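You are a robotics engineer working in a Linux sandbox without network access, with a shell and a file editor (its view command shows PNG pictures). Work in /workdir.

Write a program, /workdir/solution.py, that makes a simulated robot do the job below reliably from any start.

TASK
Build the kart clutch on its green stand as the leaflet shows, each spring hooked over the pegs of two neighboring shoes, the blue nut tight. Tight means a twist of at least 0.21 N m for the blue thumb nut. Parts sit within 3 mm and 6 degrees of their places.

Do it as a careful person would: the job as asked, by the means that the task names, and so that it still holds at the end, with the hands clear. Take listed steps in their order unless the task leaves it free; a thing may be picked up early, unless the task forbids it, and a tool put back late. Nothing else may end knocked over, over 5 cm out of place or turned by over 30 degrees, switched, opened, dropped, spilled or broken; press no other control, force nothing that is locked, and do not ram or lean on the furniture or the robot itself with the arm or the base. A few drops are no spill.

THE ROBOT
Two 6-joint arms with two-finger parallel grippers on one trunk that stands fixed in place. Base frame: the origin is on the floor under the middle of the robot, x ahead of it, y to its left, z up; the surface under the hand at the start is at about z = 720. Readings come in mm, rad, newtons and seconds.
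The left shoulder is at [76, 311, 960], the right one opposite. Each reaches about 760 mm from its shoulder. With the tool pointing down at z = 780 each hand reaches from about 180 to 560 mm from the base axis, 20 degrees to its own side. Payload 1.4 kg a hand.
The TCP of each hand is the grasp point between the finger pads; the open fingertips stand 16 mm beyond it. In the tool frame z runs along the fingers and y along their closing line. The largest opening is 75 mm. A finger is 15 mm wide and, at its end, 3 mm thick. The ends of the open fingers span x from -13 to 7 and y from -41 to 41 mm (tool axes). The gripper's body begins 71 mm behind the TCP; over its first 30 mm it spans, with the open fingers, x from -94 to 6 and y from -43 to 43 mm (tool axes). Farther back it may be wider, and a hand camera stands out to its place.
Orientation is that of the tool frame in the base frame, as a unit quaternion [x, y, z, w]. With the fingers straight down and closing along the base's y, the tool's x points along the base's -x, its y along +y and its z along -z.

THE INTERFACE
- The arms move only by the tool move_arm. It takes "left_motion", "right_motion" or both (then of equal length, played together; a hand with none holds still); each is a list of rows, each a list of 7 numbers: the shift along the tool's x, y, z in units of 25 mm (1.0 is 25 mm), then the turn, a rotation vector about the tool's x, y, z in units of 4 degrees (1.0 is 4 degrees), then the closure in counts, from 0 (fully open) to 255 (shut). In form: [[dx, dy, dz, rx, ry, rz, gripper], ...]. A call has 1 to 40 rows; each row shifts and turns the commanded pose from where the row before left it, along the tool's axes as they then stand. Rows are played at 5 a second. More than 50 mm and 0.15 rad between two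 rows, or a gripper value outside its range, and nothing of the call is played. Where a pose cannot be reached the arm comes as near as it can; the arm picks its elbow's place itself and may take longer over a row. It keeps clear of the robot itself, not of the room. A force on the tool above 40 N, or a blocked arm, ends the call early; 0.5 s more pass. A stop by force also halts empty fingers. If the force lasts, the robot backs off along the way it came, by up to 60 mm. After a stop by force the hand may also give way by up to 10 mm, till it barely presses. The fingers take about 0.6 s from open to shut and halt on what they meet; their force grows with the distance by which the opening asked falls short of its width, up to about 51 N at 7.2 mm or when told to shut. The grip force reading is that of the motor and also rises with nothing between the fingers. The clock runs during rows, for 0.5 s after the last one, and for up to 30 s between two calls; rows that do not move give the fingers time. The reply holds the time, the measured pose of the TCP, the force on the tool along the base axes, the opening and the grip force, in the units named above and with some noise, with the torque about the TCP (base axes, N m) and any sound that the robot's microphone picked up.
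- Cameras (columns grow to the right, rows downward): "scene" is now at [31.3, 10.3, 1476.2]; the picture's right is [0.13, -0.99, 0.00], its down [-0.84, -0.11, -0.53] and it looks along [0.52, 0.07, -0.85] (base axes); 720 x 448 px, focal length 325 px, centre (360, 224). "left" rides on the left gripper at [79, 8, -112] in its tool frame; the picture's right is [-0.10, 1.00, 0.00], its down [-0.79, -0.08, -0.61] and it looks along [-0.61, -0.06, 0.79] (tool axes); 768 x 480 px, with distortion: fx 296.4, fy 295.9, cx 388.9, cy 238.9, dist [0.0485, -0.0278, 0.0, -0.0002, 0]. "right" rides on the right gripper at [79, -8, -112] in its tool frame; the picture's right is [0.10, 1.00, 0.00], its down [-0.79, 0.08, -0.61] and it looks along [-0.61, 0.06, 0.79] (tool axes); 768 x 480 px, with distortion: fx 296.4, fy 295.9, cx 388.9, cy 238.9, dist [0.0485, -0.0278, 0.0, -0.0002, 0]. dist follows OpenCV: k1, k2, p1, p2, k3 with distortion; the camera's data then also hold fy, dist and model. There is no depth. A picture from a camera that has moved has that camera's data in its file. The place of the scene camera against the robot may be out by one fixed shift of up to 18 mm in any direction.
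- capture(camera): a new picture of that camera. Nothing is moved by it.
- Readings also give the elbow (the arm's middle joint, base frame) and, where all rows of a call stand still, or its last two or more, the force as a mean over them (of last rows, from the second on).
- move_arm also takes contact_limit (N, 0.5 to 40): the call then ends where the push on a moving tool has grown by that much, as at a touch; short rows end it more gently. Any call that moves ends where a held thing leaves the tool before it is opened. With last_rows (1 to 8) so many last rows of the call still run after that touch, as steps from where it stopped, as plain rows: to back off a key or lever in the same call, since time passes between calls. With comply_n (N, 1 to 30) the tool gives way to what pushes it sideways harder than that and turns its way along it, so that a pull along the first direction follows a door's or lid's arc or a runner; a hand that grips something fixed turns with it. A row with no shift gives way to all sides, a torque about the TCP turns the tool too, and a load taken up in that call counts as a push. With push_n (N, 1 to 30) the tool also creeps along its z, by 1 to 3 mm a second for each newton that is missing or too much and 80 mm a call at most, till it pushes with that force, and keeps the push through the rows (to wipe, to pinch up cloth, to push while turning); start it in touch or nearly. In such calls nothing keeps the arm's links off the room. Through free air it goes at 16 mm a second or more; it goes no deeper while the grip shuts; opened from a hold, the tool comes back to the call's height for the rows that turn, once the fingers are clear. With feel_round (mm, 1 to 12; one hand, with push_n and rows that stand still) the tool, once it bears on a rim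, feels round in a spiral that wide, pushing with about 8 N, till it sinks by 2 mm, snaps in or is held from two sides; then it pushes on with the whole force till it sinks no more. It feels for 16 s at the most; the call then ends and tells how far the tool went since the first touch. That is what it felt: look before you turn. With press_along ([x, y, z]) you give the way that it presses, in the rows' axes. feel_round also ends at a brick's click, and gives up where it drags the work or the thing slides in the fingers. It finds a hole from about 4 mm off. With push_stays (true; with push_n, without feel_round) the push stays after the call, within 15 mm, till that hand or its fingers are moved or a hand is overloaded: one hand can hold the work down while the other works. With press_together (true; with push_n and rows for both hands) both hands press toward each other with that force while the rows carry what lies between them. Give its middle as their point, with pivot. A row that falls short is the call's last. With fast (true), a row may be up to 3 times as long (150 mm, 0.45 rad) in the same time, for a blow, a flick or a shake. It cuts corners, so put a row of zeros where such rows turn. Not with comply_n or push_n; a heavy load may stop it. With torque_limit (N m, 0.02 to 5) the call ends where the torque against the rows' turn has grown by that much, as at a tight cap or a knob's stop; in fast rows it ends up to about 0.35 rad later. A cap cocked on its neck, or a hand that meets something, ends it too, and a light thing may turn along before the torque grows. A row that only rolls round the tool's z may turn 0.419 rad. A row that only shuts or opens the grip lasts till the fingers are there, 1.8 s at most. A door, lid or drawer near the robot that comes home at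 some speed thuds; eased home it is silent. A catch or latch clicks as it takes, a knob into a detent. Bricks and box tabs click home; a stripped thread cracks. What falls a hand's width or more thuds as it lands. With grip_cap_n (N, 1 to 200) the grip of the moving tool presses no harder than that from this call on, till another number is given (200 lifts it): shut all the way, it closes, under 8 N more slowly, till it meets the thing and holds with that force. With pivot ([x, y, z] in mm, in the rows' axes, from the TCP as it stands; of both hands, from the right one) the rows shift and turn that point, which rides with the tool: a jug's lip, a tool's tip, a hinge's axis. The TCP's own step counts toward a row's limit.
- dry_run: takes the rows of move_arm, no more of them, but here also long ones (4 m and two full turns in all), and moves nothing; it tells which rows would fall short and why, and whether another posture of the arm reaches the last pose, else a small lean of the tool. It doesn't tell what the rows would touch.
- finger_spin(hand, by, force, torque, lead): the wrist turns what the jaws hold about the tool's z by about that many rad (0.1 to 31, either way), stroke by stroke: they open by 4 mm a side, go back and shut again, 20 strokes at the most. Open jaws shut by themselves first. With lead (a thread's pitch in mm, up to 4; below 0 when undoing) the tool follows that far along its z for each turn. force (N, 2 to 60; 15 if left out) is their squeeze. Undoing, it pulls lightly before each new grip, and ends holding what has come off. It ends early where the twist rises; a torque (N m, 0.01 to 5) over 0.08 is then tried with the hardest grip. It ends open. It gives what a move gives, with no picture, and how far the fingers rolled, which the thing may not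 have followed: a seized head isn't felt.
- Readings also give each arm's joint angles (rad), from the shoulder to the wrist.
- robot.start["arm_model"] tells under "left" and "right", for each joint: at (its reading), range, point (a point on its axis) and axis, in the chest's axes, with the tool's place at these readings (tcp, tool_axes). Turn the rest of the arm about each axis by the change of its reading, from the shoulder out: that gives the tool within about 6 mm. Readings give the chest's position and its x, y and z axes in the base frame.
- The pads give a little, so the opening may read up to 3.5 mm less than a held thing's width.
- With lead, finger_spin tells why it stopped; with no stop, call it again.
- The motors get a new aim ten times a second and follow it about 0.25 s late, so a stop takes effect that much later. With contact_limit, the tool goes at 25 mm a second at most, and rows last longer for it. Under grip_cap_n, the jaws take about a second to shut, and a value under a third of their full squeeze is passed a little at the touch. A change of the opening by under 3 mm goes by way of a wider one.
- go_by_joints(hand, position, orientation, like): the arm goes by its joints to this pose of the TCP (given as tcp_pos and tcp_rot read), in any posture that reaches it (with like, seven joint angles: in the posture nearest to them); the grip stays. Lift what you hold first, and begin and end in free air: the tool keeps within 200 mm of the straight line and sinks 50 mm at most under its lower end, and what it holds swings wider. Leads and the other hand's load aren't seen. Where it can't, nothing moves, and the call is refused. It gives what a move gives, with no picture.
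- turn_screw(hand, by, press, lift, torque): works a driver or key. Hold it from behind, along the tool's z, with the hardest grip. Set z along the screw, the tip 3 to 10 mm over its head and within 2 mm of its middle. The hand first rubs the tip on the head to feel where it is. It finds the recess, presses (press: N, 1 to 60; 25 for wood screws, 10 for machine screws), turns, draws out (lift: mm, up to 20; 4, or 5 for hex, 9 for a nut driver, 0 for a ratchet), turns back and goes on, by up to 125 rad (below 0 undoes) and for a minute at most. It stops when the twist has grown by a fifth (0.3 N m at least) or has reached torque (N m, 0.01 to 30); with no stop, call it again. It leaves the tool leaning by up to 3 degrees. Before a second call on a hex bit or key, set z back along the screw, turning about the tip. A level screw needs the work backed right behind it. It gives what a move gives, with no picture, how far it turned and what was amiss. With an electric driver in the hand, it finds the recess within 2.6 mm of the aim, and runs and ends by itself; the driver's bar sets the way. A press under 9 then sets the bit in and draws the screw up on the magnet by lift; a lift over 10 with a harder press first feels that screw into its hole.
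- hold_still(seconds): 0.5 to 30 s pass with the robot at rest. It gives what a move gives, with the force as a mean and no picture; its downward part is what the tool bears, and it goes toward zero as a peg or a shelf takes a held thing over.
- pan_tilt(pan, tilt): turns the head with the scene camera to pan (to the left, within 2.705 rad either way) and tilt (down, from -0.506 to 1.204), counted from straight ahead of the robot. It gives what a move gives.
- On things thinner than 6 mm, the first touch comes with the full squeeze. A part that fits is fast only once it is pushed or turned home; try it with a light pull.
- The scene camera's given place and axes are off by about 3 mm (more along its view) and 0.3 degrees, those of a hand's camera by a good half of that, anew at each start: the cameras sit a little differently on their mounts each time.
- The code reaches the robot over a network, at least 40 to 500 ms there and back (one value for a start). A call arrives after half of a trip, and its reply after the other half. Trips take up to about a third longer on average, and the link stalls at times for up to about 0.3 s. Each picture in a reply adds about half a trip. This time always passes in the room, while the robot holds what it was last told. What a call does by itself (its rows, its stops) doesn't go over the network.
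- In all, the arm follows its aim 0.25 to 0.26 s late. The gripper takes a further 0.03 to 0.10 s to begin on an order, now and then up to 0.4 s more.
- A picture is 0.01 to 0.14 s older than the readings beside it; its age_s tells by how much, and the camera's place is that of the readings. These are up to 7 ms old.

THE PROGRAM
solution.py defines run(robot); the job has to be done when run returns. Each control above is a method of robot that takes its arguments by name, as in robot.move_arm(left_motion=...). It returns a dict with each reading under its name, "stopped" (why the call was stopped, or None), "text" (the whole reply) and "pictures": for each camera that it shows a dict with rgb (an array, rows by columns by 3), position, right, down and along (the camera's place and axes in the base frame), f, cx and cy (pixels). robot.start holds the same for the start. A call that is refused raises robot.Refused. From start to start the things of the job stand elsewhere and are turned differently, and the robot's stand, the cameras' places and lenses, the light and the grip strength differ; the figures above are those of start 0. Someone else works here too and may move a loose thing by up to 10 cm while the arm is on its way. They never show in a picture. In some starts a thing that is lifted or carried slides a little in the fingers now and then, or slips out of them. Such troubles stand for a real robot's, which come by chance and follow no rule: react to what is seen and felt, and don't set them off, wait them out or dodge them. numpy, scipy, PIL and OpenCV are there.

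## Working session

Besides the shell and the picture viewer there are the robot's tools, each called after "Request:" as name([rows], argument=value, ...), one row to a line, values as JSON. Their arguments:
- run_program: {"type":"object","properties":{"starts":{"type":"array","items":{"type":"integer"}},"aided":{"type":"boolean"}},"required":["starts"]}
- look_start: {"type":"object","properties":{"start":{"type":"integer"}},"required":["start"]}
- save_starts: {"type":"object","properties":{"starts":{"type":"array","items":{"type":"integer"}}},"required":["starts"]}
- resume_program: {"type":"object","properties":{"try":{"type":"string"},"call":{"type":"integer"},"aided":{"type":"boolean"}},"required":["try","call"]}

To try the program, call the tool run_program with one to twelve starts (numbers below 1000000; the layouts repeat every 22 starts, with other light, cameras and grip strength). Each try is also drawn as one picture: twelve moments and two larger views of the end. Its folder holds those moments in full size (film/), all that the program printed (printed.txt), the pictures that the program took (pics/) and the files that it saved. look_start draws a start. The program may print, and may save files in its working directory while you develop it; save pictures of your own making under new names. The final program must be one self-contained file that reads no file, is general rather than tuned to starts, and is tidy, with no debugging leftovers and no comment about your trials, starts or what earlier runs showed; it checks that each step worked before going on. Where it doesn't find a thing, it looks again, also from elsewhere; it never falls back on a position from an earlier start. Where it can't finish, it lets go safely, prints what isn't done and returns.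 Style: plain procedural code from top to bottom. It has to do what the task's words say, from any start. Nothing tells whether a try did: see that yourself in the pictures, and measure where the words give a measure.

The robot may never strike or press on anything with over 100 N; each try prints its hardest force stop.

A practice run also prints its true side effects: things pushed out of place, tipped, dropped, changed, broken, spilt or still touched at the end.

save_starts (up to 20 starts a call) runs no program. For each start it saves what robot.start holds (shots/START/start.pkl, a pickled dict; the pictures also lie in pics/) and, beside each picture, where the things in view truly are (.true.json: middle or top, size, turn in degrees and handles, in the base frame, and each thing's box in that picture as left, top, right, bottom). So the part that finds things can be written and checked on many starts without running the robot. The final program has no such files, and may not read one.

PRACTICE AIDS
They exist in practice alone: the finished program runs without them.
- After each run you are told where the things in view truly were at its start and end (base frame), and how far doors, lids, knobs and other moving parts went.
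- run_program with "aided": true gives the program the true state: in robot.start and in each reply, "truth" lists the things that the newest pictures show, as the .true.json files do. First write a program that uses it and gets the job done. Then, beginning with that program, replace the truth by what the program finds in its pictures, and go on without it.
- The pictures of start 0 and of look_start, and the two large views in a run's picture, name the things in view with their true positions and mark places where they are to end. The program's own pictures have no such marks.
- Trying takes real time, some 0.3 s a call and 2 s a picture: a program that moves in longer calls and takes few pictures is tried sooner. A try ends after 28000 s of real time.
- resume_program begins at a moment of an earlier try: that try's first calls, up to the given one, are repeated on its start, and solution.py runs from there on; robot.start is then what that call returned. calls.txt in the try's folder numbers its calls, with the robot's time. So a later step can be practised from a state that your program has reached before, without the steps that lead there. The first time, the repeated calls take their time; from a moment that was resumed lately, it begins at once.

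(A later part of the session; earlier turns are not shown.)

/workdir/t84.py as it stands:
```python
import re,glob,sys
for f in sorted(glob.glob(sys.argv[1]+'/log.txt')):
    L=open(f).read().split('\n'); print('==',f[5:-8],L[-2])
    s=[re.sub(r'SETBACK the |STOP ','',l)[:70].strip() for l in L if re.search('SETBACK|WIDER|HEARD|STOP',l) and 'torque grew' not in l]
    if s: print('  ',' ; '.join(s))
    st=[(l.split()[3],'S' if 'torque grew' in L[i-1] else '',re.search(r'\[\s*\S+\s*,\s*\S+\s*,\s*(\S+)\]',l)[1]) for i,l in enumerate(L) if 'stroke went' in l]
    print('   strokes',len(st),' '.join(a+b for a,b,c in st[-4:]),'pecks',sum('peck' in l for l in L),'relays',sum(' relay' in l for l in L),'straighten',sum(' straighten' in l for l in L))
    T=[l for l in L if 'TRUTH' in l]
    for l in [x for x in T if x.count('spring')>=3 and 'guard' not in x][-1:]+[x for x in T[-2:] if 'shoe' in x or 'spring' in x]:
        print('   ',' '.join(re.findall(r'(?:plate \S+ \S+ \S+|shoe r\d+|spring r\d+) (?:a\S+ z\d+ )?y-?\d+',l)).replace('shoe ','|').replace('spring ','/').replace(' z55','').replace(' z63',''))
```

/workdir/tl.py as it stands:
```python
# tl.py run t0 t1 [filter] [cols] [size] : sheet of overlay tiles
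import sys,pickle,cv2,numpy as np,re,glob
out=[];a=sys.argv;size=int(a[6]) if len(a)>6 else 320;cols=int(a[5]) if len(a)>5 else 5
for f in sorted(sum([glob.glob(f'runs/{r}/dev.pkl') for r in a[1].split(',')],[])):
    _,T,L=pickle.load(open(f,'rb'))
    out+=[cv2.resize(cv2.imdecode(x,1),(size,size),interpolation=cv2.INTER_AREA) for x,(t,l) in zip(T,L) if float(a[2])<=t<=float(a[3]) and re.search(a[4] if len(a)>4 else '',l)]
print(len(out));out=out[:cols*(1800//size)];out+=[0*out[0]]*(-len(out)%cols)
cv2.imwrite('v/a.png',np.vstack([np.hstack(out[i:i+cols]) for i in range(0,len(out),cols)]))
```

Request:
run_program(starts=[132,133,135,140,141,143,144,147,148,149,150,151], aided=false)

```text
start 132: the program ran to its end; ended at 1855 s after 855 calls; force stops 0; side effects: none; picture: runs/026_start132/film.png
truly, at the start (base frame, mm): black spacer middle [645.0, 170.0, 724.0], turned 79.0 degrees; drive plate middle [281.0, 117.0, 729.0], turned 153.0 degrees; clutch shoe middle [203.0, -167.0, 732.0], turned 162.0 degrees; brass weight middle [593.0, 62.0, 732.0], turned 81.0 degrees; red spring middle [415.0, -314.0, 735.0], turned -57.0 degrees; clutch shoe middle [645.0, -75.0, 732.0], turned -12.0 degrees; red spring middle [457.0, -287.0, 735.0], turned -57.0 degrees; clutch shoe middle [670.0, 49.0, 732.0], turned -151.0 degrees; brass weight middle [371.0, -28.0, 732.0], turned 152.0 degrees; red spring middle [499.0, -260.0, 735.0], turned -57.0 degrees; clutch shoe middle [459.0, -47.0, 732.0], turned 73.0 degrees; brass weight middle [621.0, -149.0, 732.0], turned -118.0 degrees; red spring middle [541.0, -233.0, 735.0], turned -57.0 degrees; bronze bush middle [633.0, 437.0, 740.0], turned -106.0 degrees; gold grease guard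 middle [514.0, 549.0, 725.0], turned 106.0 degrees; clutch drum middle [504.0, 274.0, 745.0], turned -1.0 degrees
truly, at the end (base frame, mm): gold grease guard middle [461.0, 100.0, 793.0], turned 40.0 degrees; clutch drum middle [460.0, 100.0, 789.0], turned -21.0 degrees; thrust washer middle [460.0, 100.0, 816.0], turned -23.0 degrees; blue thumb nut middle [460.0, 100.0, 825.0], turned 46.0 degrees
The clutch is built and the nut is tight.

start 133: the program ran to its end; ended at 2277 s after 964 calls; force stops 0; side effects: none; picture: runs/026_start133/film.png
truly, at the start (base frame, mm): black spacer middle [481.0, 612.0, 724.0], turned 101.0 degrees; drive plate middle [563.0, 324.0, 729.0], turned 25.0 degrees; clutch shoe middle [518.0, -308.0, 732.0], turned 53.0 degrees; brass weight middle [361.0, 86.0, 732.0], turned 114.0 degrees; red spring middle [435.0, -167.0, 735.0], turned -97.0 degrees; clutch shoe middle [320.0, -154.0, 732.0], turned 0.0 degrees; brass weight middle [390.0, -186.0, 725.0], turned 82.0 degrees; red spring middle [484.0, -173.0, 735.0], turned -97.0 degrees; clutch shoe middle [414.0, 1.0, 732.0], turned -7.0 degrees; brass weight middle [601.0, -232.0, 736.0], turned -168.0 degrees; red spring middle [534.0, -179.0, 735.0], turned -97.0 degrees; clutch shoe middle [521.0, -1.0, 732.0], turned -84.0 degrees; red spring middle [583.0, -185.0, 735.0], turned -97.0 degrees; bronze bush middle [282.0, 535.0, 740.0], turned -161.0 degrees; gold grease guard middle [498.0, 461.0, 725.0], turned 81.0 degrees; clutch drum middle [618.0, 135.0, 745.0], turned 132.0 degrees
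truly, at the end (base frame, mm): gold grease guard middle [460.0, 149.0, 793.0], turned 44.0 degrees; clutch drum middle [460.0, 150.0, 789.0], turned -156.0 degrees; thrust washer middle [460.0, 151.0, 816.0], turned -65.0 degrees; blue thumb nut middle [460.0, 150.0, 825.0], turned -40.0 degrees
The clutch is built and the nut is tight.

start 135: the program ran to its end; ended at 1950 s after 888 calls; force stops 0; side effects: none; picture: runs/026_start135/film.png
truly, at the start (base frame, mm): black spacer middle [611.0, 70.0, 724.0], turned -165.0 degrees; drive plate middle [314.0, 142.0, 729.0], turned 76.0 degrees; clutch shoe middle [645.0, -327.0, 732.0], turned -7.0 degrees; brass weight middle [591.0, -392.0, 732.0], turned -136.0 degrees; red spring middle [362.0, -288.0, 735.0], turned -91.0 degrees; clutch shoe middle [617.0, -153.0, 732.0], turned 160.0 degrees; brass weight middle [567.0, -98.0, 732.0], turned 19.0 degrees; red spring middle [412.0, -288.0, 735.0], turned -91.0 degrees; clutch shoe middle [510.0, 191.0, 732.0], turned -9.0 degrees; brass weight middle [501.0, -404.0, 732.0], turned 50.0 degrees; red spring middle [462.0, -289.0, 735.0], turned -91.0 degrees; clutch shoe middle [353.0, -155.0, 732.0], turned -51.0 degrees; brass weight middle [446.0, -131.0, 732.0], turned -17.0 degrees; red spring middle [512.0, -290.0, 735.0], turned -91.0 degrees; bronze bush middle [376.0, 351.0, 740.0], turned 49.0 degrees; gold grease guard middle [469.0, 475.0, 725.0], turned -69.0 degrees
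truly, at the end (base frame, mm): gold grease guard middle [460.0, 49.0, 793.0], turned -117.0 degrees; clutch drum middle [460.0, 50.0, 789.0], turned -109.0 degrees; thrust washer middle [461.0, 50.0, 816.0], turned -67.0 degrees; blue thumb nut middle [460.0, 50.0, 826.0], turned 168.0 degrees; parts board middle [436.0, -289.0, 727.0], turned -91.0 degrees
The clutch is built and the nut is tight.

start 140: the program ran to its end; ended at 2251 s after 947 calls; force stops 0; side effects: none; picture: runs/026_start140/film.png
truly, at the start (base frame, mm): black spacer middle [466.0, 275.0, 724.0], turned -160.0 degrees; drive plate middle [342.0, 151.0, 729.0], turned -151.0 degrees; clutch shoe middle [586.0, 37.0, 732.0], turned 113.0 degrees; brass weight middle [439.0, 26.0, 732.0], turned 111.0 degrees; red spring middle [409.0, -253.0, 735.0], turned -74.0 degrees; clutch shoe middle [633.0, 114.0, 732.0], turned 116.0 degrees; brass weight middle [446.0, -295.0, 736.0], turned -141.0 degrees; red spring middle [457.0, -240.0, 735.0], turned -74.0 degrees; clutch shoe middle [631.0, -45.0, 732.0], turned -88.0 degrees; brass weight middle [619.0, 185.0, 732.0], turned 105.0 degrees; red spring middle [505.0, -226.0, 735.0], turned -74.0 degrees; clutch shoe middle [726.0, -183.0, 732.0], turned 157.0 degrees; brass weight middle [488.0, 31.0, 732.0], turned -75.0 degrees; red spring middle [553.0, -212.0, 735.0], turned -74.0 degrees; bronze bush middle [529.0, 300.0, 740.0], turned -80.0 degrees; gold grease guard middle [463.0, 453.0, 725.0], turned -32.0 degrees
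truly, at the end (base frame, mm): gold grease guard middle [510.0, 150.0, 793.0], turned -64.0 degrees; clutch drum middle [509.0, 150.0, 789.0], turned -141.0 degrees; thrust washer middle [510.0, 150.0, 816.0], turned -24.0 degrees; blue thumb nut middle [510.0, 150.0, 826.0], turned 167.0 degrees
The clutch is built and the nut is tight.

start 141: the program ran to its end; ended at 1939 s after 868 calls; force stops 1, the hardest at 40 N; side effects: none; picture: runs/026_start141/film.png
truly, at the start (base frame, mm): black spacer middle [316.0, 32.0, 724.0], turned 10.0 degrees; drive plate middle [466.0, 211.0, 729.0], turned -76.0 degrees; clutch shoe middle [296.0, -192.0, 732.0], turned 88.0 degrees; brass weight middle [502.0, -225.0, 732.0], turned -75.0 degrees; red spring middle [415.0, -345.0, 735.0], turned -90.0 degrees; clutch shoe middle [573.0, -201.0, 732.0], turned -40.0 degrees; red spring middle [465.0, -345.0, 735.0], turned -90.0 degrees; clutch shoe middle [589.0, 65.0, 732.0], turned 108.0 degrees; brass weight middle [391.0, -138.0, 732.0], turned -88.0 degrees; red spring middle [515.0, -345.0, 735.0], turned -90.0 degrees; clutch shoe middle [591.0, -89.0, 732.0], turned 107.0 degrees; red spring middle [565.0, -345.0, 735.0], turned -90.0 degrees; bronze bush middle [563.0, 125.0, 740.0], turned 75.0 degrees; gold grease guard middle [482.0, 463.0, 725.0], turned -146.0 degrees; clutch drum middle [625.0, 278.0, 745.0], turned 49.0 degrees; thrust washer middle [490.0, -393.0, 733.0], turned -90.0 degrees
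truly, at the end (base frame, mm): gold grease guard middle [460.0, 0.0, 793.0], turned 148.0 degrees; clutch drum middle [461.0, 0.0, 789.0], turned -8.0 degrees; thrust washer middle [461.0, 0.0, 816.0], turned -43.0 degrees; blue thumb nut middle [460.0, 0.0, 825.0], turned -92.0 degrees; parts board middle [488.0, -345.0, 727.0], turned -90.0 degrees
The clutch is built and the nut is tight.

start 143: the program ran to its end; ended at 2161 s after 905 calls; force stops 0; side effects: none; picture: runs/026_start143/film.png
truly, at the start (base frame, mm): black spacer middle [658.0, 224.0, 724.0], turned -175.0 degrees; drive plate middle [290.0, 125.0, 729.0], turned -69.0 degrees; clutch shoe middle [409.0, 182.0, 732.0], turned 86.0 degrees; brass weight middle [693.0, -251.0, 732.0], turned 77.0 degrees; red spring middle [428.0, -255.0, 735.0], turned -74.0 degrees; clutch shoe middle [243.0, -215.0, 732.0], turned 85.0 degrees; brass weight middle [444.0, -49.0, 732.0], turned 141.0 degrees; red spring middle [476.0, -240.0, 735.0], turned -74.0 degrees; clutch shoe middle [596.0, -94.0, 732.0], turned 67.0 degrees; brass weight middle [698.0, -330.0, 732.0], turned 120.0 degrees; red spring middle [524.0, -226.0, 735.0], turned -74.0 degrees; clutch shoe middle [328.0, -32.0, 732.0], turned -50.0 degrees; brass weight middle [264.0, -33.0, 732.0], turned 147.0 degrees; red spring middle [572.0, -212.0, 735.0], turned -74.0 degrees; bronze bush middle [379.0, 276.0, 740.0], turned 135.0 degrees; gold grease guard middle [518.0, 323.0, 725.0], turned -86.0 degrees
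truly, at the end (base frame, mm): gold grease guard middle [460.0, 50.0, 793.0], turned -119.0 degrees; clutch drum middle [461.0, 50.0, 789.0], turned 100.0 degrees; thrust washer middle [460.0, 49.0, 816.0], turned -37.0 degrees; blue thumb nut middle [460.0, 50.0, 825.0], turned 124.0 degrees
The clutch is built and the nut is tight.

start 144: the program ran to its end; ended at 2152 s after 972 calls; force stops 0; side effects: none; picture: runs/026_start144/film.png
truly, at the start (base frame, mm): black spacer middle [377.0, 243.0, 724.0], turned 159.0 degrees; drive plate middle [390.0, 393.0, 729.0], turned -41.0 degrees; clutch shoe middle [245.0, 70.0, 732.0], turned 145.0 degrees; brass weight middle [437.0, 37.0, 732.0], turned 33.0 degrees; red spring middle [415.0, -195.0, 735.0], turned -90.0 degrees; clutch shoe middle [327.0, 102.0, 732.0], turned 46.0 degrees; brass weight middle [445.0, -81.0, 732.0], turned -123.0 degrees; red spring middle [465.0, -195.0, 735.0], turned -90.0 degrees; clutch shoe middle [565.0, -11.0, 732.0], turned 38.0 degrees; red spring middle [515.0, -195.0, 735.0], turned -90.0 degrees; clutch shoe middle [388.0, -331.0, 732.0], turned 26.0 degrees; brass weight middle [324.0, -126.0, 732.0], turned 30.0 degrees; red spring middle [565.0, -195.0, 735.0], turned -90.0 degrees; bronze bush middle [230.0, 136.0, 740.0], turned 13.0 degrees; gold grease guard middle [624.0, 332.0, 725.0], turned -13.0 degrees; clutch drum middle [625.0, 122.0, 745.0], turned 147.0 degrees
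truly, at the end (base frame, mm): black spacer middle [460.0, 150.0, 754.0], turned 158.0 degrees; drive plate middle [386.0, 372.0, 729.0], turned -68.0 degrees; clutch shoe middle [245.0, 70.0, 732.0], turned 145.0 degrees; brass weight middle [437.0, 37.0, 732.0], turned 33.0 degrees; red spring middle [415.0, -195.0, 735.0], turned -90.0 degrees; clutch shoe middle [327.0, 102.0, 732.0], turned 46.0 degrees; brass weight middle [445.0, -81.0, 732.0], turned -123.0 degrees; red spring middle [465.0, -195.0, 735.0], turned -90.0 degrees; clutch shoe middle [565.0, -11.0, 732.0], turned 38.0 degrees; red spring middle [515.0, -195.0, 735.0], turned -90.0 degrees; clutch shoe middle [388.0, -331.0, 732.0], turned 26.0 degrees; brass weight middle [324.0, -126.0, 732.0], turned 30.0 degrees; red spring middle [565.0, -195.0, 735.0], turned -90.0 degrees; bronze bush middle [230.0, 136.0, 740.0], turned 13.0 degrees; gold grease guard middle [624.0, 332.0, 725.0], turned -13.0 degrees; clutch drum middle [625.0, 122.0, 745.0], turned 147.0 degrees
Stopped, because the plate does not go on. Not done: plate, shoe, weight, spring, bush, guard, drum, washer, nut, tightening.

start 147: the program ran to its end; ended at 1835 s after 867 calls; force stops 0; side effects: none; picture: runs/026_start147/film.png
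truly, at the start (base frame, mm): black spacer middle [434.0, 276.0, 724.0], turned -115.0 degrees; drive plate middle [303.0, 109.0, 729.0], turned -81.0 degrees; clutch shoe middle [372.0, -9.0, 732.0], turned -50.0 degrees; brass weight middle [284.0, -103.0, 732.0], turned -134.0 degrees; red spring middle [428.0, -237.0, 735.0], turned -93.0 degrees; clutch shoe middle [665.0, -107.0, 732.0], turned -143.0 degrees; brass weight middle [406.0, -97.0, 732.0], turned 35.0 degrees; red spring middle [478.0, -240.0, 735.0], turned -93.0 degrees; clutch shoe middle [211.0, -239.0, 732.0], turned 4.0 degrees; brass weight middle [521.0, -377.0, 732.0], turned 85.0 degrees; red spring middle [528.0, -243.0, 735.0], turned -93.0 degrees; clutch shoe middle [636.0, 37.0, 732.0], turned 63.0 degrees; brass weight middle [749.0, -253.0, 732.0], turned -86.0 degrees; red spring middle [578.0, -245.0, 735.0], turned -93.0 degrees; bronze bush middle [233.0, 220.0, 740.0], turned -147.0 degrees; gold grease guard middle [592.0, 427.0, 725.0], turned 123.0 degrees
truly, at the end (base frame, mm): gold grease guard middle [461.0, 100.0, 793.0], turned 89.0 degrees; clutch drum middle [461.0, 100.0, 789.0], turned -52.0 degrees; thrust washer middle [461.0, 100.0, 816.0], turned -58.0 degrees; blue thumb nut middle [460.0, 100.0, 825.0], turned 2.0 degrees
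The clutch is built and the nut is tight.

start 148: the program ran to its end; ended at 2204 s after 1077 calls; force stops 0; side effects: none; picture: runs/026_start148/film.png
truly, at the start (base frame, mm): black spacer middle [527.0, 349.0, 724.0], turned 28.0 degrees; drive plate middle [332.0, 196.0, 729.0], turned 25.0 degrees; clutch shoe middle [682.0, -82.0, 732.0], turned -105.0 degrees; brass weight middle [390.0, 22.0, 732.0], turned -158.0 degrees; red spring middle [460.0, -236.0, 735.0], turned -94.0 degrees; clutch shoe middle [445.0, -44.0, 732.0], turned 38.0 degrees; brass weight middle [482.0, -394.0, 732.0], turned 103.0 degrees; red spring middle [510.0, -240.0, 735.0], turned -94.0 degrees; clutch shoe middle [524.0, -101.0, 732.0], turned -161.0 degrees; red spring middle [560.0, -243.0, 735.0], turned -94.0 degrees; clutch shoe middle [315.0, -219.0, 732.0], turned 91.0 degrees; brass weight middle [603.0, 28.0, 732.0], turned -76.0 degrees; red spring middle [610.0, -246.0, 735.0], turned -94.0 degrees; bronze bush middle [440.0, 231.0, 740.0], turned -78.0 degrees; gold grease guard middle [508.0, 465.0, 725.0], turned -126.0 degrees; clutch drum middle [694.0, 95.0, 745.0], turned -113.0 degrees
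truly, at the end (base frame, mm): gold grease guard middle [511.0, 100.0, 793.0], turned -172.0 degrees; clutch drum middle [510.0, 100.0, 789.0], turned 11.0 degrees; thrust washer middle [510.0, 99.0, 816.0], turned -52.0 degrees; blue thumb nut middle [510.0, 100.0, 826.0], turned -68.0 degrees
The clutch is built and the nut is tight.

start 149: the program ran to its end; ended at 2008 s after 867 calls; force stops 0; side effects: none; picture: runs/026_start149/film.png
truly, at the start (base frame, mm): black spacer middle [438.0, 403.0, 724.0], turned -156.0 degrees; drive plate middle [675.0, -13.0, 729.0], turned -7.0 degrees; clutch shoe middle [517.0, -180.0, 732.0], turned -19.0 degrees; red spring middle [479.0, -360.0, 735.0], turned -100.0 degrees; clutch shoe middle [673.0, -238.0, 732.0], turned 128.0 degrees; red spring middle [528.0, -369.0, 735.0], turned -100.0 degrees; clutch shoe middle [288.0, -219.0, 732.0], turned 153.0 degrees; brass weight middle [499.0, -276.0, 725.0], turned 169.0 degrees; red spring middle [577.0, -378.0, 735.0], turned -100.0 degrees; clutch shoe middle [506.0, -535.0, 732.0], turned 163.0 degrees; brass weight middle [628.0, -183.0, 732.0], turned 144.0 degrees; red spring middle [626.0, -387.0, 735.0], turned -100.0 degrees; bronze bush middle [550.0, 272.0, 740.0], turned 171.0 degrees; gold grease guard middle [630.0, 197.0, 725.0], turned -1.0 degrees; clutch drum middle [466.0, 78.0, 745.0], turned -35.0 degrees; thrust washer middle [544.0, -421.0, 733.0], turned -100.0 degrees
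truly, at the end (base frame, mm): black spacer middle [510.0, -50.0, 754.0], turned 147.0 degrees; drive plate middle [306.0, -54.0, 729.0], turned 42.0 degrees; clutch shoe middle [517.0, -180.0, 732.0], turned -19.0 degrees; brass weight middle [601.0, -193.0, 732.0], turned -1.0 degrees; red spring middle [479.0, -360.0, 735.0], turned -100.0 degrees; clutch shoe middle [673.0, -238.0, 732.0], turned 128.0 degrees; brass weight middle [567.0, -140.0, 732.0], turned -144.0 degrees; red spring middle [528.0, -369.0, 735.0], turned -100.0 degrees; clutch shoe middle [288.0, -219.0, 732.0], turned 153.0 degrees; brass weight middle [499.0, -276.0, 725.0], turned 169.0 degrees; red spring middle [577.0, -378.0, 735.0], turned -100.0 degrees; clutch shoe middle [506.0, -535.0, 732.0], turned 163.0 degrees; red spring middle [626.0, -387.0, 735.0], turned -100.0 degrees; bronze bush middle [550.0, 272.0, 740.0], turned 171.0 degrees; gold grease guard middle [630.0, 197.0, 725.0], turned -1.0 degrees; clutch drum middle [466.0, 78.0, 745.0], turned -35.0 degrees
Stopped, because no way is found to hold the plate for its seat. Not done: plate, shoe, weight, spring, bush, guard, drum, washer, nut, tightening.

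start 150: the program ran to its end; ended at 2227 s after 1055 calls; force stops 0; side effects: none; picture: runs/026_start150/film.png
truly, at the start (base frame, mm): black spacer middle [212.0, 283.0, 724.0], turned -146.0 degrees; drive plate middle [384.0, 234.0, 729.0], turned -146.0 degrees; clutch shoe middle [600.0, -63.0, 732.0], turned 167.0 degrees; brass weight middle [229.0, -245.0, 732.0], turned -162.0 degrees; red spring middle [426.0, -236.0, 735.0], turned -96.0 degrees; clutch shoe middle [428.0, -105.0, 732.0], turned -10.0 degrees; red spring middle [476.0, -241.0, 735.0], turned -96.0 degrees; clutch shoe middle [557.0, 34.0, 732.0], turned -58.0 degrees; brass weight middle [456.0, -46.0, 732.0], turned 35.0 degrees; red spring middle [525.0, -246.0, 735.0], turned -96.0 degrees; clutch shoe middle [541.0, -394.0, 732.0], turned -165.0 degrees; brass weight middle [338.0, 2.0, 732.0], turned -62.0 degrees; red spring middle [575.0, -251.0, 735.0], turned -96.0 degrees; bronze bush middle [732.0, 421.0, 740.0], turned -97.0 degrees; gold grease guard middle [321.0, 467.0, 725.0], turned 128.0 degrees; clutch drum middle [638.0, 147.0, 745.0], turned 171.0 degrees
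truly, at the end (base frame, mm): gold grease guard middle [460.0, 100.0, 793.0], turned 67.0 degrees; clutch drum middle [460.0, 100.0, 789.0], turned -110.0 degrees; thrust washer middle [461.0, 100.0, 816.0], turned -57.0 degrees; blue thumb nut middle [460.0, 100.0, 826.0], turned -87.0 degrees
truly, parts that move: seventh spray bottle trigger turns from 0 (shut) to 20 (open) degrees: -0 at the start, -0 to -0 on the way, -0 at the end
The clutch is built and the nut is tight.

start 151: the program ran to its end; ended at 1996 s after 937 calls; force stops 0; side effects: none; picture: runs/026_start151/film.png
truly, at the start (base frame, mm): black spacer middle [345.0, -71.0, 724.0], turned 140.0 degrees; drive plate middle [435.0, 153.0, 729.0], turned -52.0 degrees; clutch shoe middle [611.0, 24.0, 732.0], turned 86.0 degrees; brass weight middle [489.0, -159.0, 732.0], turned 108.0 degrees; red spring middle [388.0, -357.0, 735.0], turned -70.0 degrees; clutch shoe middle [317.0, -155.0, 732.0], turned 173.0 degrees; brass weight middle [658.0, -276.0, 732.0], turned -1.0 degrees; red spring middle [436.0, -340.0, 735.0], turned -70.0 degrees; clutch shoe middle [657.0, -170.0, 732.0], turned -121.0 degrees; brass weight middle [502.0, -489.0, 732.0], turned 74.0 degrees; red spring middle [483.0, -324.0, 735.0], turned -70.0 degrees; clutch shoe middle [663.0, -47.0, 732.0], turned 146.0 degrees; brass weight middle [548.0, -151.0, 732.0], turned -5.0 degrees; red spring middle [530.0, -307.0, 735.0], turned -70.0 degrees; bronze bush middle [322.0, 157.0, 740.0], turned -165.0 degrees; gold grease guard middle [468.0, 367.0, 725.0], turned -73.0 degrees
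truly, at the end (base frame, mm): gold grease guard middle [461.0, 0.0, 793.0], turned -106.0 degrees; clutch drum middle [460.0, 0.0, 789.0], turned 85.0 degrees; thrust washer middle [460.0, 0.0, 816.0], turned -32.0 degrees; blue thumb nut middle [460.0, 0.0, 825.0], turned 4.0 degrees; parts board middle [454.0, -334.0, 727.0], turned -71.0 degrees
The clutch is built and the nut is tight.
```

```bash
cd /workdir; python3 t84.py 'runs/026*' | cut -c1-260; grep -v peck runs/026_start144/log.txt | grep -n "flat\|pick\|mount\|SETBACK\|relay\|held\|slid\|seek\|stand" | cut -c1-150 | head -70
```

```text
== 026_start132 1855 end, cpu 78
   499 left stopped in row 8 (left hand): the held thing left the tool; ; 499 shoe slipped out of the fingers ; 499 shoe is not where it was
   strokes 23 0.17S 0.25 0.12S 0.22 pecks 31 relays 8 straighten 3
== 026_start133 2277 end, cpu 82
   170 spacer is not where it was
   strokes 22 2.05 2.02 0.07S 0.23 pecks 59 relays 8 straighten 3
== 026_start135 1950 end, cpu 76
   1307 drum is not where it was
   strokes 29 0.16S 0.24 0.11S 0.24 pecks 49 relays 5 straighten 3
== 026_start140 2251 end, cpu 87
   466 left stopped in row 19 (left hand): the held thing left the tool; ; 466 shoe slipped out of the fingers ; 479 shoe is not where it was ; 1418 left stopped in row 12 (left hand): the held thing left the tool; ; 1418 bush slipped out of the fingers ; 1427
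   strokes 21 1.98S 0.25 0.19S 0.25 pecks 33 relays 11 straighten 3
== 026_start141 1938 end, cpu 78
   153 left stopped in row 15 (left hand): the force on the tool passed
   strokes 22 0.81S 0.26 0.38S 0.23 pecks 49 relays 5 straighten 5
== 026_start143 2160 end, cpu 84
   323 left stopped in row 13 (left hand): the held thing left the tool; ; 323 plate slipped out of the fingers ; 323 plate is not where it was ; 365 plate is not where it was
   strokes 20 2.06 2.03 0.08S 0.24 pecks 47 relays 8 straighten 3
== 026_start144 2152 end, cpu 50
   412 plate does not go on ; 700 plate does not go on ; 986 plate does not go on ; 1272 plate does not go on ; 1560 plate does not go on ; 1846 plate does not go on ; 1865 SETBACK no way is found to hold the plate for its seat ; 2132 plate does not go on
   strokes 0  pecks 211 relays 6 straighten 0
== 026_start147 1835 end, cpu 81
   strokes 22 0.17S 0.25 0.22S 0.24 pecks 42 relays 8 straighten 3
== 026_start148 2204 end, cpu 93
   170 plate is not where it was ; 213 left stopped in row 8 (left hand): the held thing left the tool; ; 213 plate slipped out of the fingers ; 213 plate is not where it was ; 436 right stopped in row 9 (right hand): the held thing left the tool ; 436 shoe sl
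   strokes 33 1.27 1.27 0.31S 0.21 pecks 44 relays 14 straighten 3
== 026_start149 2008 end, cpu 45
   489 plate does not go on ; 788 plate does not go on ; 1088 plate does not go on ; 1384 plate does not go on ; 1680 plate does not go on ; 1703 SETBACK no way is found to hold the plate for its seat ; 1978 plate does not go on ; 2001 SETBACK no way is found 
   strokes 0  pecks 184 relays 7 straighten 0
== 026_start150 2227 end, cpu 89
   182 left stopped in row 8 (left hand): the held thing left the tool; ; 182 plate slipped out of the fingers ; 182 plate is not where it was ; 266 right stopped in row 8 (right hand): the held thing left the tool ; 266 shoe slipped out of the fingers ; 266 s
   strokes 23 0.12S 0.27 1.20S 0.25 pecks 39 relays 17 straighten 2
== 026_start151 1996 end, cpu 83
   342 right stopped in row 9 (right hand): the held thing left the tool ; 342 shoe slipped out of the fingers ; 342 shoe is not where it was
   strokes 26 0.54S 0.24 0.06S 0.26 pecks 41 relays 9 straighten 4
1:  51 mount left [ 0.35  0.98 -0.58] 0.972773617745331
2:  95 mount right [-0.09  1.92 -1.3 ] 0.9707054199906018
5: 113   stand 0.79 [466.42 148.52 720.19] [ 0.24 -0.29  0.19] [-0.06  0.09 -0.04] yaws [] []
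6: 113 flat stand [0.61 0.65 0.63 0.81] 0.2541573181316585
7: 116   stand 0.78 [466.71 148.39 720.29] [ 0.16 -0.3   0.29] [ 0.1  -0.03  0.07] yaws [] []
8: 116 flat stand [1.26 1.33 1.25 1.71] 0.32863379963816486
9: 116 pick spacer [381.67 242.42 720.01] left w 29.6 tilt 0 way -15 cost 0.5
12: 130   held 0.69 [0.85 0.04 0.06] [ 0. -0.  0.] least 0.30 FRESH
14: 133 mount spacer 0 cost 0.4 psi -15
15: 139   stand 0.80 [465.78 148.25 720.1 ] [ 0.05 -0.86  0.1 ] [-0.04  0.03 -0.11] yaws [] []
16: 139   held 0.71 [-0.53  0.1   1.01] [-0.04  0.31  0.  ] least 0.89 
17: 141   stand 0.78 [466.08 147.97 720.11] [0.21 0.34 0.11] [-0.08 -0.04 -0.05] yaws [] []
18: 141   held 0.70 [-0.64  0.01  0.48] [-0.   -3.42 -0.  ] least 0.68 SLID
19: 148   slid [-0.8   0.34  2.39] 1
20: 153   stand 0.76 [465.35 148.5  720.28] [-0.62 -0.85  0.28] [ 0.04 -0.12  0.1 ] yaws [] []
23: 159 flat plate [0.89 0.68 0.69 0.69] -47.94550311232883
24: 163 flat plate [1.81 1.46 1.44 1.46] -47.44711310456331
25: 163 pick plate [394.67 391.42 720.14] left w 27.2 tilt 0 way 75 cost 0.4
28: 175   held 0.57 [-0.16  0.12  0.16] [ 0.02 -0.05 -0.27] least 0.30 FRESH
30: 178 mount plate 0 cost 0.3 psi -12
31: 184   stand 0.87 [465.92 148.36 719.94] [ 0.28  0.46 -0.06] [ 0.15  0.01 -0.02] yaws [] []
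32: 184   held 0.54 [ 0.01 -0.    0.12] [ 0.03 -0.2  -0.17] least 0.74 
33: 186   stand 0.85 [465.76 148.29 720.05] [ 0.11 -0.11  0.05] [ 0.1   0.05 -0.08] yaws [] []
34: 186   held 0.53 [0.01 0.01 0.14] [ 0.03 -0.18 -0.12] least 0.73 
35: 202   stand 0.86 [465.69 148.34 719.87] [-0.07 -0.04 -0.13] [0.07 0.03 0.07] yaws [] []
36: 202   held 0.54 [0.04 0.02 0.14] [ 0.01 -0.15 -0.32] least 0.74 
37: 224   stand 0.86 [465.84 148.16 720.04] [0.21 0.15 0.04] [0.07 0.05 0.06] yaws [] []
38: 224   held 0.54 [0.05 0.02 0.11] [-0.02 -0.23 -0.34] least 0.74 
39: 247   stand 0.84 [465.84 148.49 719.89] [-0.37 -0.   -0.11] [0.08 0.01 0.03] yaws [] []
40: 247   held 0.54 [ 0.04 -0.01  0.12] [ 0.06 -0.19 -0.17] least 0.74 
41: 269   stand 0.84 [465.58 148.53 720.02] [-0.05 -0.25  0.02] [ 0.07  0.01 -0.05] yaws [] []
42: 269   held 0.54 [0.07 0.   0.13] [ 0.03 -0.31 -0.19] least 0.74 
43: 291   stand 0.86 [465.78 148.13 719.95] [ 0.44  0.13 -0.05] [ 0.12  0.05 -0.  ] yaws [] []
44: 291   held 0.54 [0.06 0.   0.18] [-0.   -0.29 -0.21] least 0.74 
45: 314   stand 0.87 [465.81 148.34 719.97] [-0.26  0.06 -0.03] [ 0.1  -0.01  0.01] yaws [] []
46: 314   held 0.54 [ 0.07 -0.01  0.15] [ 0.01 -0.3  -0.14] least 0.74 
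47: 337   stand 0.84 [465.57 148.39 719.91] [-0.03 -0.26 -0.09] [0.12 0.01 0.01] yaws [] []
48: 337   held 0.54 [ 0.07 -0.    0.16] [ 0.03 -0.26 -0.28] least 0.74 
49: 360   stand 0.84 [465.76 148.37 720.03] [0.   0.25 0.03] [ 0.05 -0.01  0.07] yaws [] []
50: 360   held 0.53 [0.06 0.02 0.17] [-0.03 -0.29 -0.12] least 0.72 
51: 383   stand 0.82 [465.7  148.28 720.14] [ 0.16 -0.12  0.14] [ 0.11  0.06 -0.06] yaws [] []
52: 383   held 0.54 [ 0.06 -0.01  0.17] [ 0.01 -0.28 -0.4 ] least 0.74 
53: 406   stand 0.82 [465.77 148.23 720.05] [0.02 0.11 0.05] [ 0.07  0.03 -0.03] yaws [] []
54: 406   held 0.53 [0.08 0.   0.18] [-0.05 -0.45 -0.57] least 0.72 
55: 412 SETBACK the plate does not go on
57: 412 relay plate inf
59: 432   stand 0.80 [465.66 148.63 720.22] [-0.53 -0.05  0.22] [ 0.01 -0.09 -0.03] yaws [] []
60: 432   stand 0.80 [465.66 148.64 720.22] [-0.    0.    0.22] [ 0.01 -0.09 -0.  ] yaws [] []
62: 434   stand 0.77 [466.74 148.53 720.21] [0.11 0.98 0.21] [ 0.11 -0.09  0.03] yaws [] []
63: 434 flat stand [2.44 1.88 1.98 1.93] -89.72058140791287
64: 438   stand 0.76 [466.11 148.53 720.23] [ 0.12 -0.51  0.23] [-0.01  0.03  0.04] yaws [] []
65: 438 flat stand [3.36 2.54 2.66 2.59] -89.68254845984238
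66: 446 flat plate [2.54 2.11 2.11 2.12] -75.96706944654039
67: 450 flat plate [3.42 2.87 2.86 2.91] -76.53885838095162
68: 450 pick plate [391.29 369.99 720.14] left w 27.2 tilt 0 way 90 cost 0.4
71: 462   held 0.53 [-0.12  0.06  0.13] [-0.02 -0.09  0.53] least 0.30 FRESH
73: 464 mount plate 0 cost 0.3 psi 3
74: 470   stand 0.83 [465.92 148.42 720.04] [ 0.08 -0.36  0.04] [ 0.16  0.   -0.11] yaws [] []
75: 470   held 0.53 [ 0.02 -0.01  0.16] [-0.07 -0.39 -0.16] least 0.72 
76: 473   stand 0.77 [465.69 148.44 720.  ] [-0.05 -0.11  0.  ] [ 0.05 -0.03  0.06] yaws [] []
77: 473   held 0.52 [ 0.02 -0.04  0.14] [-0.02 -0.43 -0.33] least 0.71 
78: 488   stand 0.78 [466.   148.35 720.06] [0.12 0.29 0.06] [0.06 0.01 0.  ] yaws [] []
79: 488   held 0.53 [ 0.01 -0.03  0.14] [-0.05 -0.4  -0.29] least 0.72 
80: 511   stand 0.79 [465.85 148.52 719.82] [-0.17 -0.15 -0.18] [0.07 0.01 0.01] yaws [] []
81: 511   held 0.53 [ 0.01 -0.03  0.14] [-0.04 -0.46 -0.14] least 0.72 
82: 534   stand 0.81 [466.01 148.38 719.9 ] [ 0.14  0.08 -0.1 ] [0.15 0.01 0.  ] yaws [] []
83: 534   held 0.53 [ 0.01 -0.02  0.13] [-0.07 -0.51 -0.32] least 0.72 
84: 557   stand 0.82 [465.86 148.68 719.9 ] [-0.24 -0.15 -0.1 ] [ 0.15  0.06 -0.02] yaws [] []
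85: 557   held 0.53 [ 0.01 -0.04  0.13] [-0.01 -0.52 -0.21] least 0.72 
86: 580   stand 0.73 [465.99 148.49 720.04] [0.15 0.28 0.04] [0.01 0.02 0.05] yaws [] []
```

```bash
cd /workdir && grep "flat\|pick\|mount\|SETBACK\|relay\|slid\|seek\|FRESH" runs/026_start149/log.txt | cut -c1-150 | head -70
```

```text
  49 mount left [-0.68  1.01 -3.22] 0.9747296368017612
  92 mount right [-1.25  1.39 -0.84] 0.9596036969787851
 110 flat stand [0.53 0.6  0.8  0.54] 91.36690137114687
 116 flat stand [1.11 1.13 1.48 1.19] 91.3560158449361
 116 pick spacer [425.11 412.79 720.01] left w 29.6 tilt 24 way 15 cost 2.0
 136   held 0.70 [-0.43  0.01  0.12] [0.06 0.05 0.  ] least 0.30 FRESH
 138 mount spacer 0 cost 1.3 psi -44
 154   slid [-1.25  0.17  0.79] 1
 159 pick plate [670.56  -0.09 720.  ] right w 27.2 tilt 51 way 135 cost 7.2
 186   held 0.51 [-1.27  0.03 -0.38] [-0.18 -0.   -0.42] least 0.30 FRESH
 189 relay plate inf
 220 flat plate [0.68 0.96 0.66 0.66] -166.0688294375981
 224 flat plate [1.41 1.86 1.39 1.36] -165.14045102422946
 224 pick plate [ 379.53 -502.13  720.01] right w 27.2 tilt -12 way -0 cost 1.7
 237   held 0.60 [0.51 0.11 0.  ] [ 0.09 -0.02  0.15] least 0.30 FRESH
 240 mount plate 0 cost 1.0 psi -86
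 489 SETBACK the plate does not go on
 489 relay plate inf
 514 flat stand [2.16 1.77 1.67 1.76] -88.37308169635176
 521 flat stand [2.94 2.44 2.28 2.38] -88.59539375896938
 526 flat plate [2.62 2.13 2.06 2.13] 29.827602992462253
 530 flat plate [3.5  2.9  2.77 2.9 ] 30.821673627911917
 530 pick plate [302.48 -49.41 720.09] right w 27.2 tilt -12 way -0 cost 1.7
 542   held 0.55 [ 0.26  0.38 -0.08] [ 0.01 -0.04  0.56] least 0.30 FRESH
 544 mount plate 0 cost 1.0 psi -86
 788 SETBACK the plate does not go on
 788 relay plate inf
 814 flat stand [3.65 3.04 2.86 2.97] -88.54618195849255
 821 flat stand [4.42 3.66 3.44 3.56] -88.55218471904504
 826 flat plate [4.27 3.64 3.47 3.63] 32.25523867858961
 830 flat plate [5.14 4.41 4.19 4.4 ] 32.73160117970426
 830 pick plate [303.66 -47.98 720.12] right w 27.2 tilt -12 way -0 cost 1.7
 842   held 0.55 [0.52 0.41 0.04] [-0.03 -0.08  0.39] least 0.30 FRESH
 844 mount plate 0 cost 1.0 psi -86
1088 SETBACK the plate does not go on
1088 relay plate inf
1114 flat stand [5.14 4.27 4.01 4.17] -88.45144264497509
1120 flat stand [5.92 4.91 4.61 4.75] -88.51717165926688
1126 flat plate [5.91 5.14 4.91 5.11] 33.859759233966265
1129 flat plate [6.78 5.9  5.62 5.87] 34.70435192316237
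1129 pick plate [302.88 -49.69 720.08] right w 27.2 tilt -12 way -0 cost 1.7
1141   held 0.56 [-0.03  0.38 -0.05] [-0.01 -0.04 -0.31] least 0.30 FRESH
1144 mount plate 0 cost 1.0 psi -85
1384 SETBACK the plate does not go on
1384 relay plate inf
1409 flat stand [6.65 5.53 5.2  5.39] -88.39081604882254
1416 flat stand [7.4  6.18 5.81 5.97] -88.50183989375404
1421 flat plate [7.55 6.63 6.32 6.57] 35.412535481041814
1424 flat plate [8.41 7.38 7.03 7.33] 36.15836139251767
1424 pick plate [300.48 -52.89 720.11] right w 27.2 tilt -12 way -0 cost 1.7
1436   held 0.56 [ 0.18  0.44 -0.02] [-0.03 -0.08  0.22] least 0.30 FRESH
1439 mount plate 0 cost 1.0 psi -86
1680 SETBACK the plate does not go on
1680 relay plate inf
1703 SETBACK no way is found to hold the plate for its seat
1706 flat stand [8.14 6.8  6.4  6.58] -88.38610370465993
1712 flat stand [8.9  7.44 7.01 7.17] -88.4801035943268
1717 flat plate [9.17 8.11 7.75 8.06] 32.943415528209236
1720 flat plate [10.04  8.89  8.47  8.83] 33.59436264974074
1720 pick plate [303.25 -49.17 720.09] right w 27.2 tilt -12 way -0 cost 1.7
1733   held 0.56 [ 0.01  0.38 -0.08] [-0.03 -0.04  0.59] least 0.30 FRESH
1736 mount plate 0 cost 1.0 psi -86
1978 SETBACK the plate does not go on
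1978 relay plate inf
2001 SETBACK no way is found to hold the plate for its seat
```

```bash
cd /workdir && grep peck runs/026_start144/log.txt | head -32 | cut -c1-110; echo; grep peck runs/026_start149/log.txt | head -26 | cut -c1-110; echo; for f in runs/02[2-6]*/log.txt; do awk -v f=$f '/mount plate/{on=1;n=0;psi=$NF} on&&/peck/{n++} on&&/ slid| SETBACK/{printf "%s:%d(%s) ",substr(f,15,3),n,psi;on=0}' $f; done | fold -w 200
```

```text
 145   peck [0. 0.] [-2.25  2.14  4.89] [ -1.72   0.83 -11.13]
 190   peck [0. 0.] [0.12 1.4  5.75] [-0.58  1.43 -0.3 ]
 197   peck [ 0.3 -0.3] [0.68 0.8  6.35] [ 0.96  0.42 -1.59]
 205   peck [ 0.3 -0.3] [0.49 0.47 5.57] [ 0.69  0.3  -1.48]
 212   peck [ 0.3 -0.6] [-0.99  0.46  3.29] [ 0.59 -0.03 -1.83]
 220   peck [ 0.  -0.6] [-0.3   0.61  5.07] [ 0.47 -0.37 -1.69]
 228   peck [-0.6 -0.6] [0.21 0.09 5.62] [ 0.53 -0.05 -1.83]
 235   peck [ 1.8 -0.9] [ 1.97 -0.4   5.5 ] [ 2.1  -0.5  -0.57]
 242   peck [-0.9 -0.3] [-0.58  0.6   3.89] [ 0.37  0.16 -1.72]
 250   peck [-0.9 -0.6] [-0.03 -0.38  4.93] [-0.   -0.24 -1.59]
 257   peck [-1.2 -0.3] [-1.6   0.44  5.21] [-0.04 -0.17 -1.55]
 265   peck [ 1.2 -1.5] [ 1.81 -0.9   7.9 ] [ 0.51 -0.44 -1.77]
 272   peck [-1.5 -0.3] [-0.36  0.28  5.57] [ 0.24 -0.38 -1.6 ]
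 280   peck [-1.5  0. ] [-3.06  1.51  2.12] [-1.88  0.86 -0.39]
 287   peck [ 1.8 -1.5] [ 2.8  -0.75  6.12] [ 2.96 -0.91 -0.38]
 295   peck [ 1.2 -1.8] [ 1.16 -0.4   5.72] [ 0.67  0.11 -1.72]
 302   peck [ 1.2 -1.8] [ 1.42 -0.47  4.65] [ 2.37 -0.71 -0.27]
 310   peck [-1.2 -0.9] [-0.29 -0.06  5.87] [-0.09 -0.15 -1.71]
 318   peck [ 0.9 -2.1] [ 1.37 -0.99  6.21] [ 1.74 -1.33 -0.46]
 325   peck [-1.5 -0.9] [-1.04  0.42  4.64] [-0.14 -0.08 -1.57]
 333   peck [-1.5 -0.9] [-0.02 -0.19  6.43] [-0.08 -0.22 -1.55]
 340   peck [-1.5 -0.9] [-0.7  -0.09  4.77] [ 0.24 -0.31 -1.4 ]
 348   peck [-1.5 -0.9] [-0.61 -0.39  5.67] [-0.03 -0.62 -1.49]
 356   peck [-1.8 -0.6] [-1.02 -0.08  6.23] [ 0.05 -0.52 -1.59]
 364   peck [-1.8 -0.6] [-0.85  0.32  6.6 ] [ 0.09  0.04 -1.73]
 372   peck [2.1 1.2] [3.16 1.88 5.98] [ 2.84  1.82 -0.34]
 379   peck [-1.8 -0.9] [-0.4   1.9   5.15] [-0.51  1.46 -0.41]
 386   peck [-1.8 -0.9] [-1.21  1.84  2.95] [-0.95  1.53 -0.44]
 394   peck [-1.8 -0.9] [-0.74  1.28  6.71] [-1.44  1.38 -0.42]
 402   peck [-1.8 -0.9] [-1.46  1.12  5.63] [-1.76  1.07 -0.25]
 409   peck [-1.8 -1.2] [-1.56  0.82  5.01] [-2.81  1.12 -0.26]
 476   peck [0. 0.] [-0.52  1.74  6.13] [-0.64  1.6  -0.27]

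 151   peck [0. 0.] [-1.29  0.44  0.91] [-1.46  0.13 -8.38]
 253   peck [0. 0.] [-0.03  0.65  7.83] [-0.39 -0.18 -1.85]
 261   peck [ 0.3 -0.3] [-0.33 -0.61  5.67] [-0.81  1.06 -1.82]
 269   peck [ 0.3 -0.6] [ 1.13 -2.54  5.35] [ 1.41 -2.46 -0.38]
 277   peck [ 0.3 -0.6] [ 1.14 -2.58  6.13] [ 1.3  -2.55 -0.2 ]
 284   peck [ 0.3 -0.3] [ 1.12 -2.47  5.5 ] [-0.2  -0.3  -2.26]
 292   peck [ 0.6 -0.3] [-0.62  1.58  5.55] [-0.74  1.4  -1.93]
 300   peck [ 0.6 -0.6] [ 0.72 -1.75  5.22] [ 0.91 -1.54 -0.15]
 307   peck [0.6 0. ] [ 0.98 -1.96  4.89] [ 1.66  0.08 -0.18]
 315   peck [ 0.  -0.6] [-0.15 -2.47  4.99] [-0.42 -0.01 -3.14]
 317   peck [ 0.  -0.6] [-0.15 -2.47  4.99] [-0.42 -0.09 -3.55]
 324   peck [ 0.  -0.9] [ 1.16 -2.23 -1.02] [-0.33  0.05 -2.88]
 327   peck [ 0.  -0.9] [ 1.16 -2.23 -1.02] [-0.21 -0.27 -3.57]
 334   peck [-0.6 -1.5] [ 0.7  -2.36 -1.23] [-0.52  0.1  -2.76]
 336   peck [-0.6 -1.5] [ 0.7  -2.36 -1.23] [-0.53 -0.12 -3.96]
 343   peck [-0.3 -1.5] [ 0.01  0.23 -1.25] [-0.68  2.14 -2.04]
 352   peck [-0.3 -1.5] [-0.08 -3.29 13.84] [-0.63 -1.66 -0.5 ]
 360   peck [0.9 0.3] [-0.31  0.04  9.2 ] [-0.15  0.31 -0.5 ]
 368   peck [1.2 0. ] [ 2.22 -1.92  9.07] [ 2.03 -1.73 -0.22]
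 377   peck [1.2 0.3] [ 0.76 -0.5   8.2 ] [ 0.18  0.27 -1.85]
 384   peck [1.2 0.6] [1.42 0.42 6.78] [ 0.3   0.5  -1.88]
 393   peck [-0.9 -1.8] [-1.32 -0.55  7.59] [ 0.07 -0.26 -1.96]
 401   peck [-1.2 -1.5] [-1.41 -1.18  5.97] [-2.16 -1.24 -0.24]
 408   peck [1.5 0.9] [ 2.33 -0.    5.3 ] [ 1.96 -0.15 -0.19]
 416   peck [-0.3 -2.1] [ 0.04 -1.22  7.19] [ 0.25 -2.06 -0.68]
 423   peck [1.2 1.5] [ 2.39 -0.7   5.28] [ 2.6  -0.41 -0.22]

13/:4(17) 40/:1(20) 61/:1(-87) 67/:2(-1) 71/:3(1) 73/:3(-104) 74/:3(47) 75/:3(-42) 78/:1(-43) 80/:2(-42) 81/:2(-42) 85/:2(-43) 101:4(18) 104:1(-132) 105:1(-11) 106:1(21) 88/:1(47) 89/:2(0) 90/:2(-104)
 91/:5(-132) 92/:4(-43) 94/:1(-103) 98/:1(48) 99/:4(-57) 110:1(47) 111:0(0) 113:1(-133) 115:0(3) 116:1(-103) 117:7(-102) 119:1(-40) 122:30(-12) 122:1(-12) 124:1(-41) 125:5(-41) 126:1(-132) 132:1(46) 1
33:3(0) 135:1(-133) 140:2(48) 141:2(-40) 143:0(-101) 143:1(-42) 144:30(-12) 144:30(3) 144:30(3) 144:30(-12) 144:30(-12) 144:30(3) 144:30(-12) 147:3(-40) 148:3(-72) 149:33(-86) 149:30(-86) 149:30(-86) 
149:30(-85) 149:30(-86) 149:30(-86) 150:3(51) 151:2(-42) 
```

```bash
cd /workdir && python3 tl.py '026_start144' 110 230 'flat|held|stand|plate' 6 300
```

```text
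37
```

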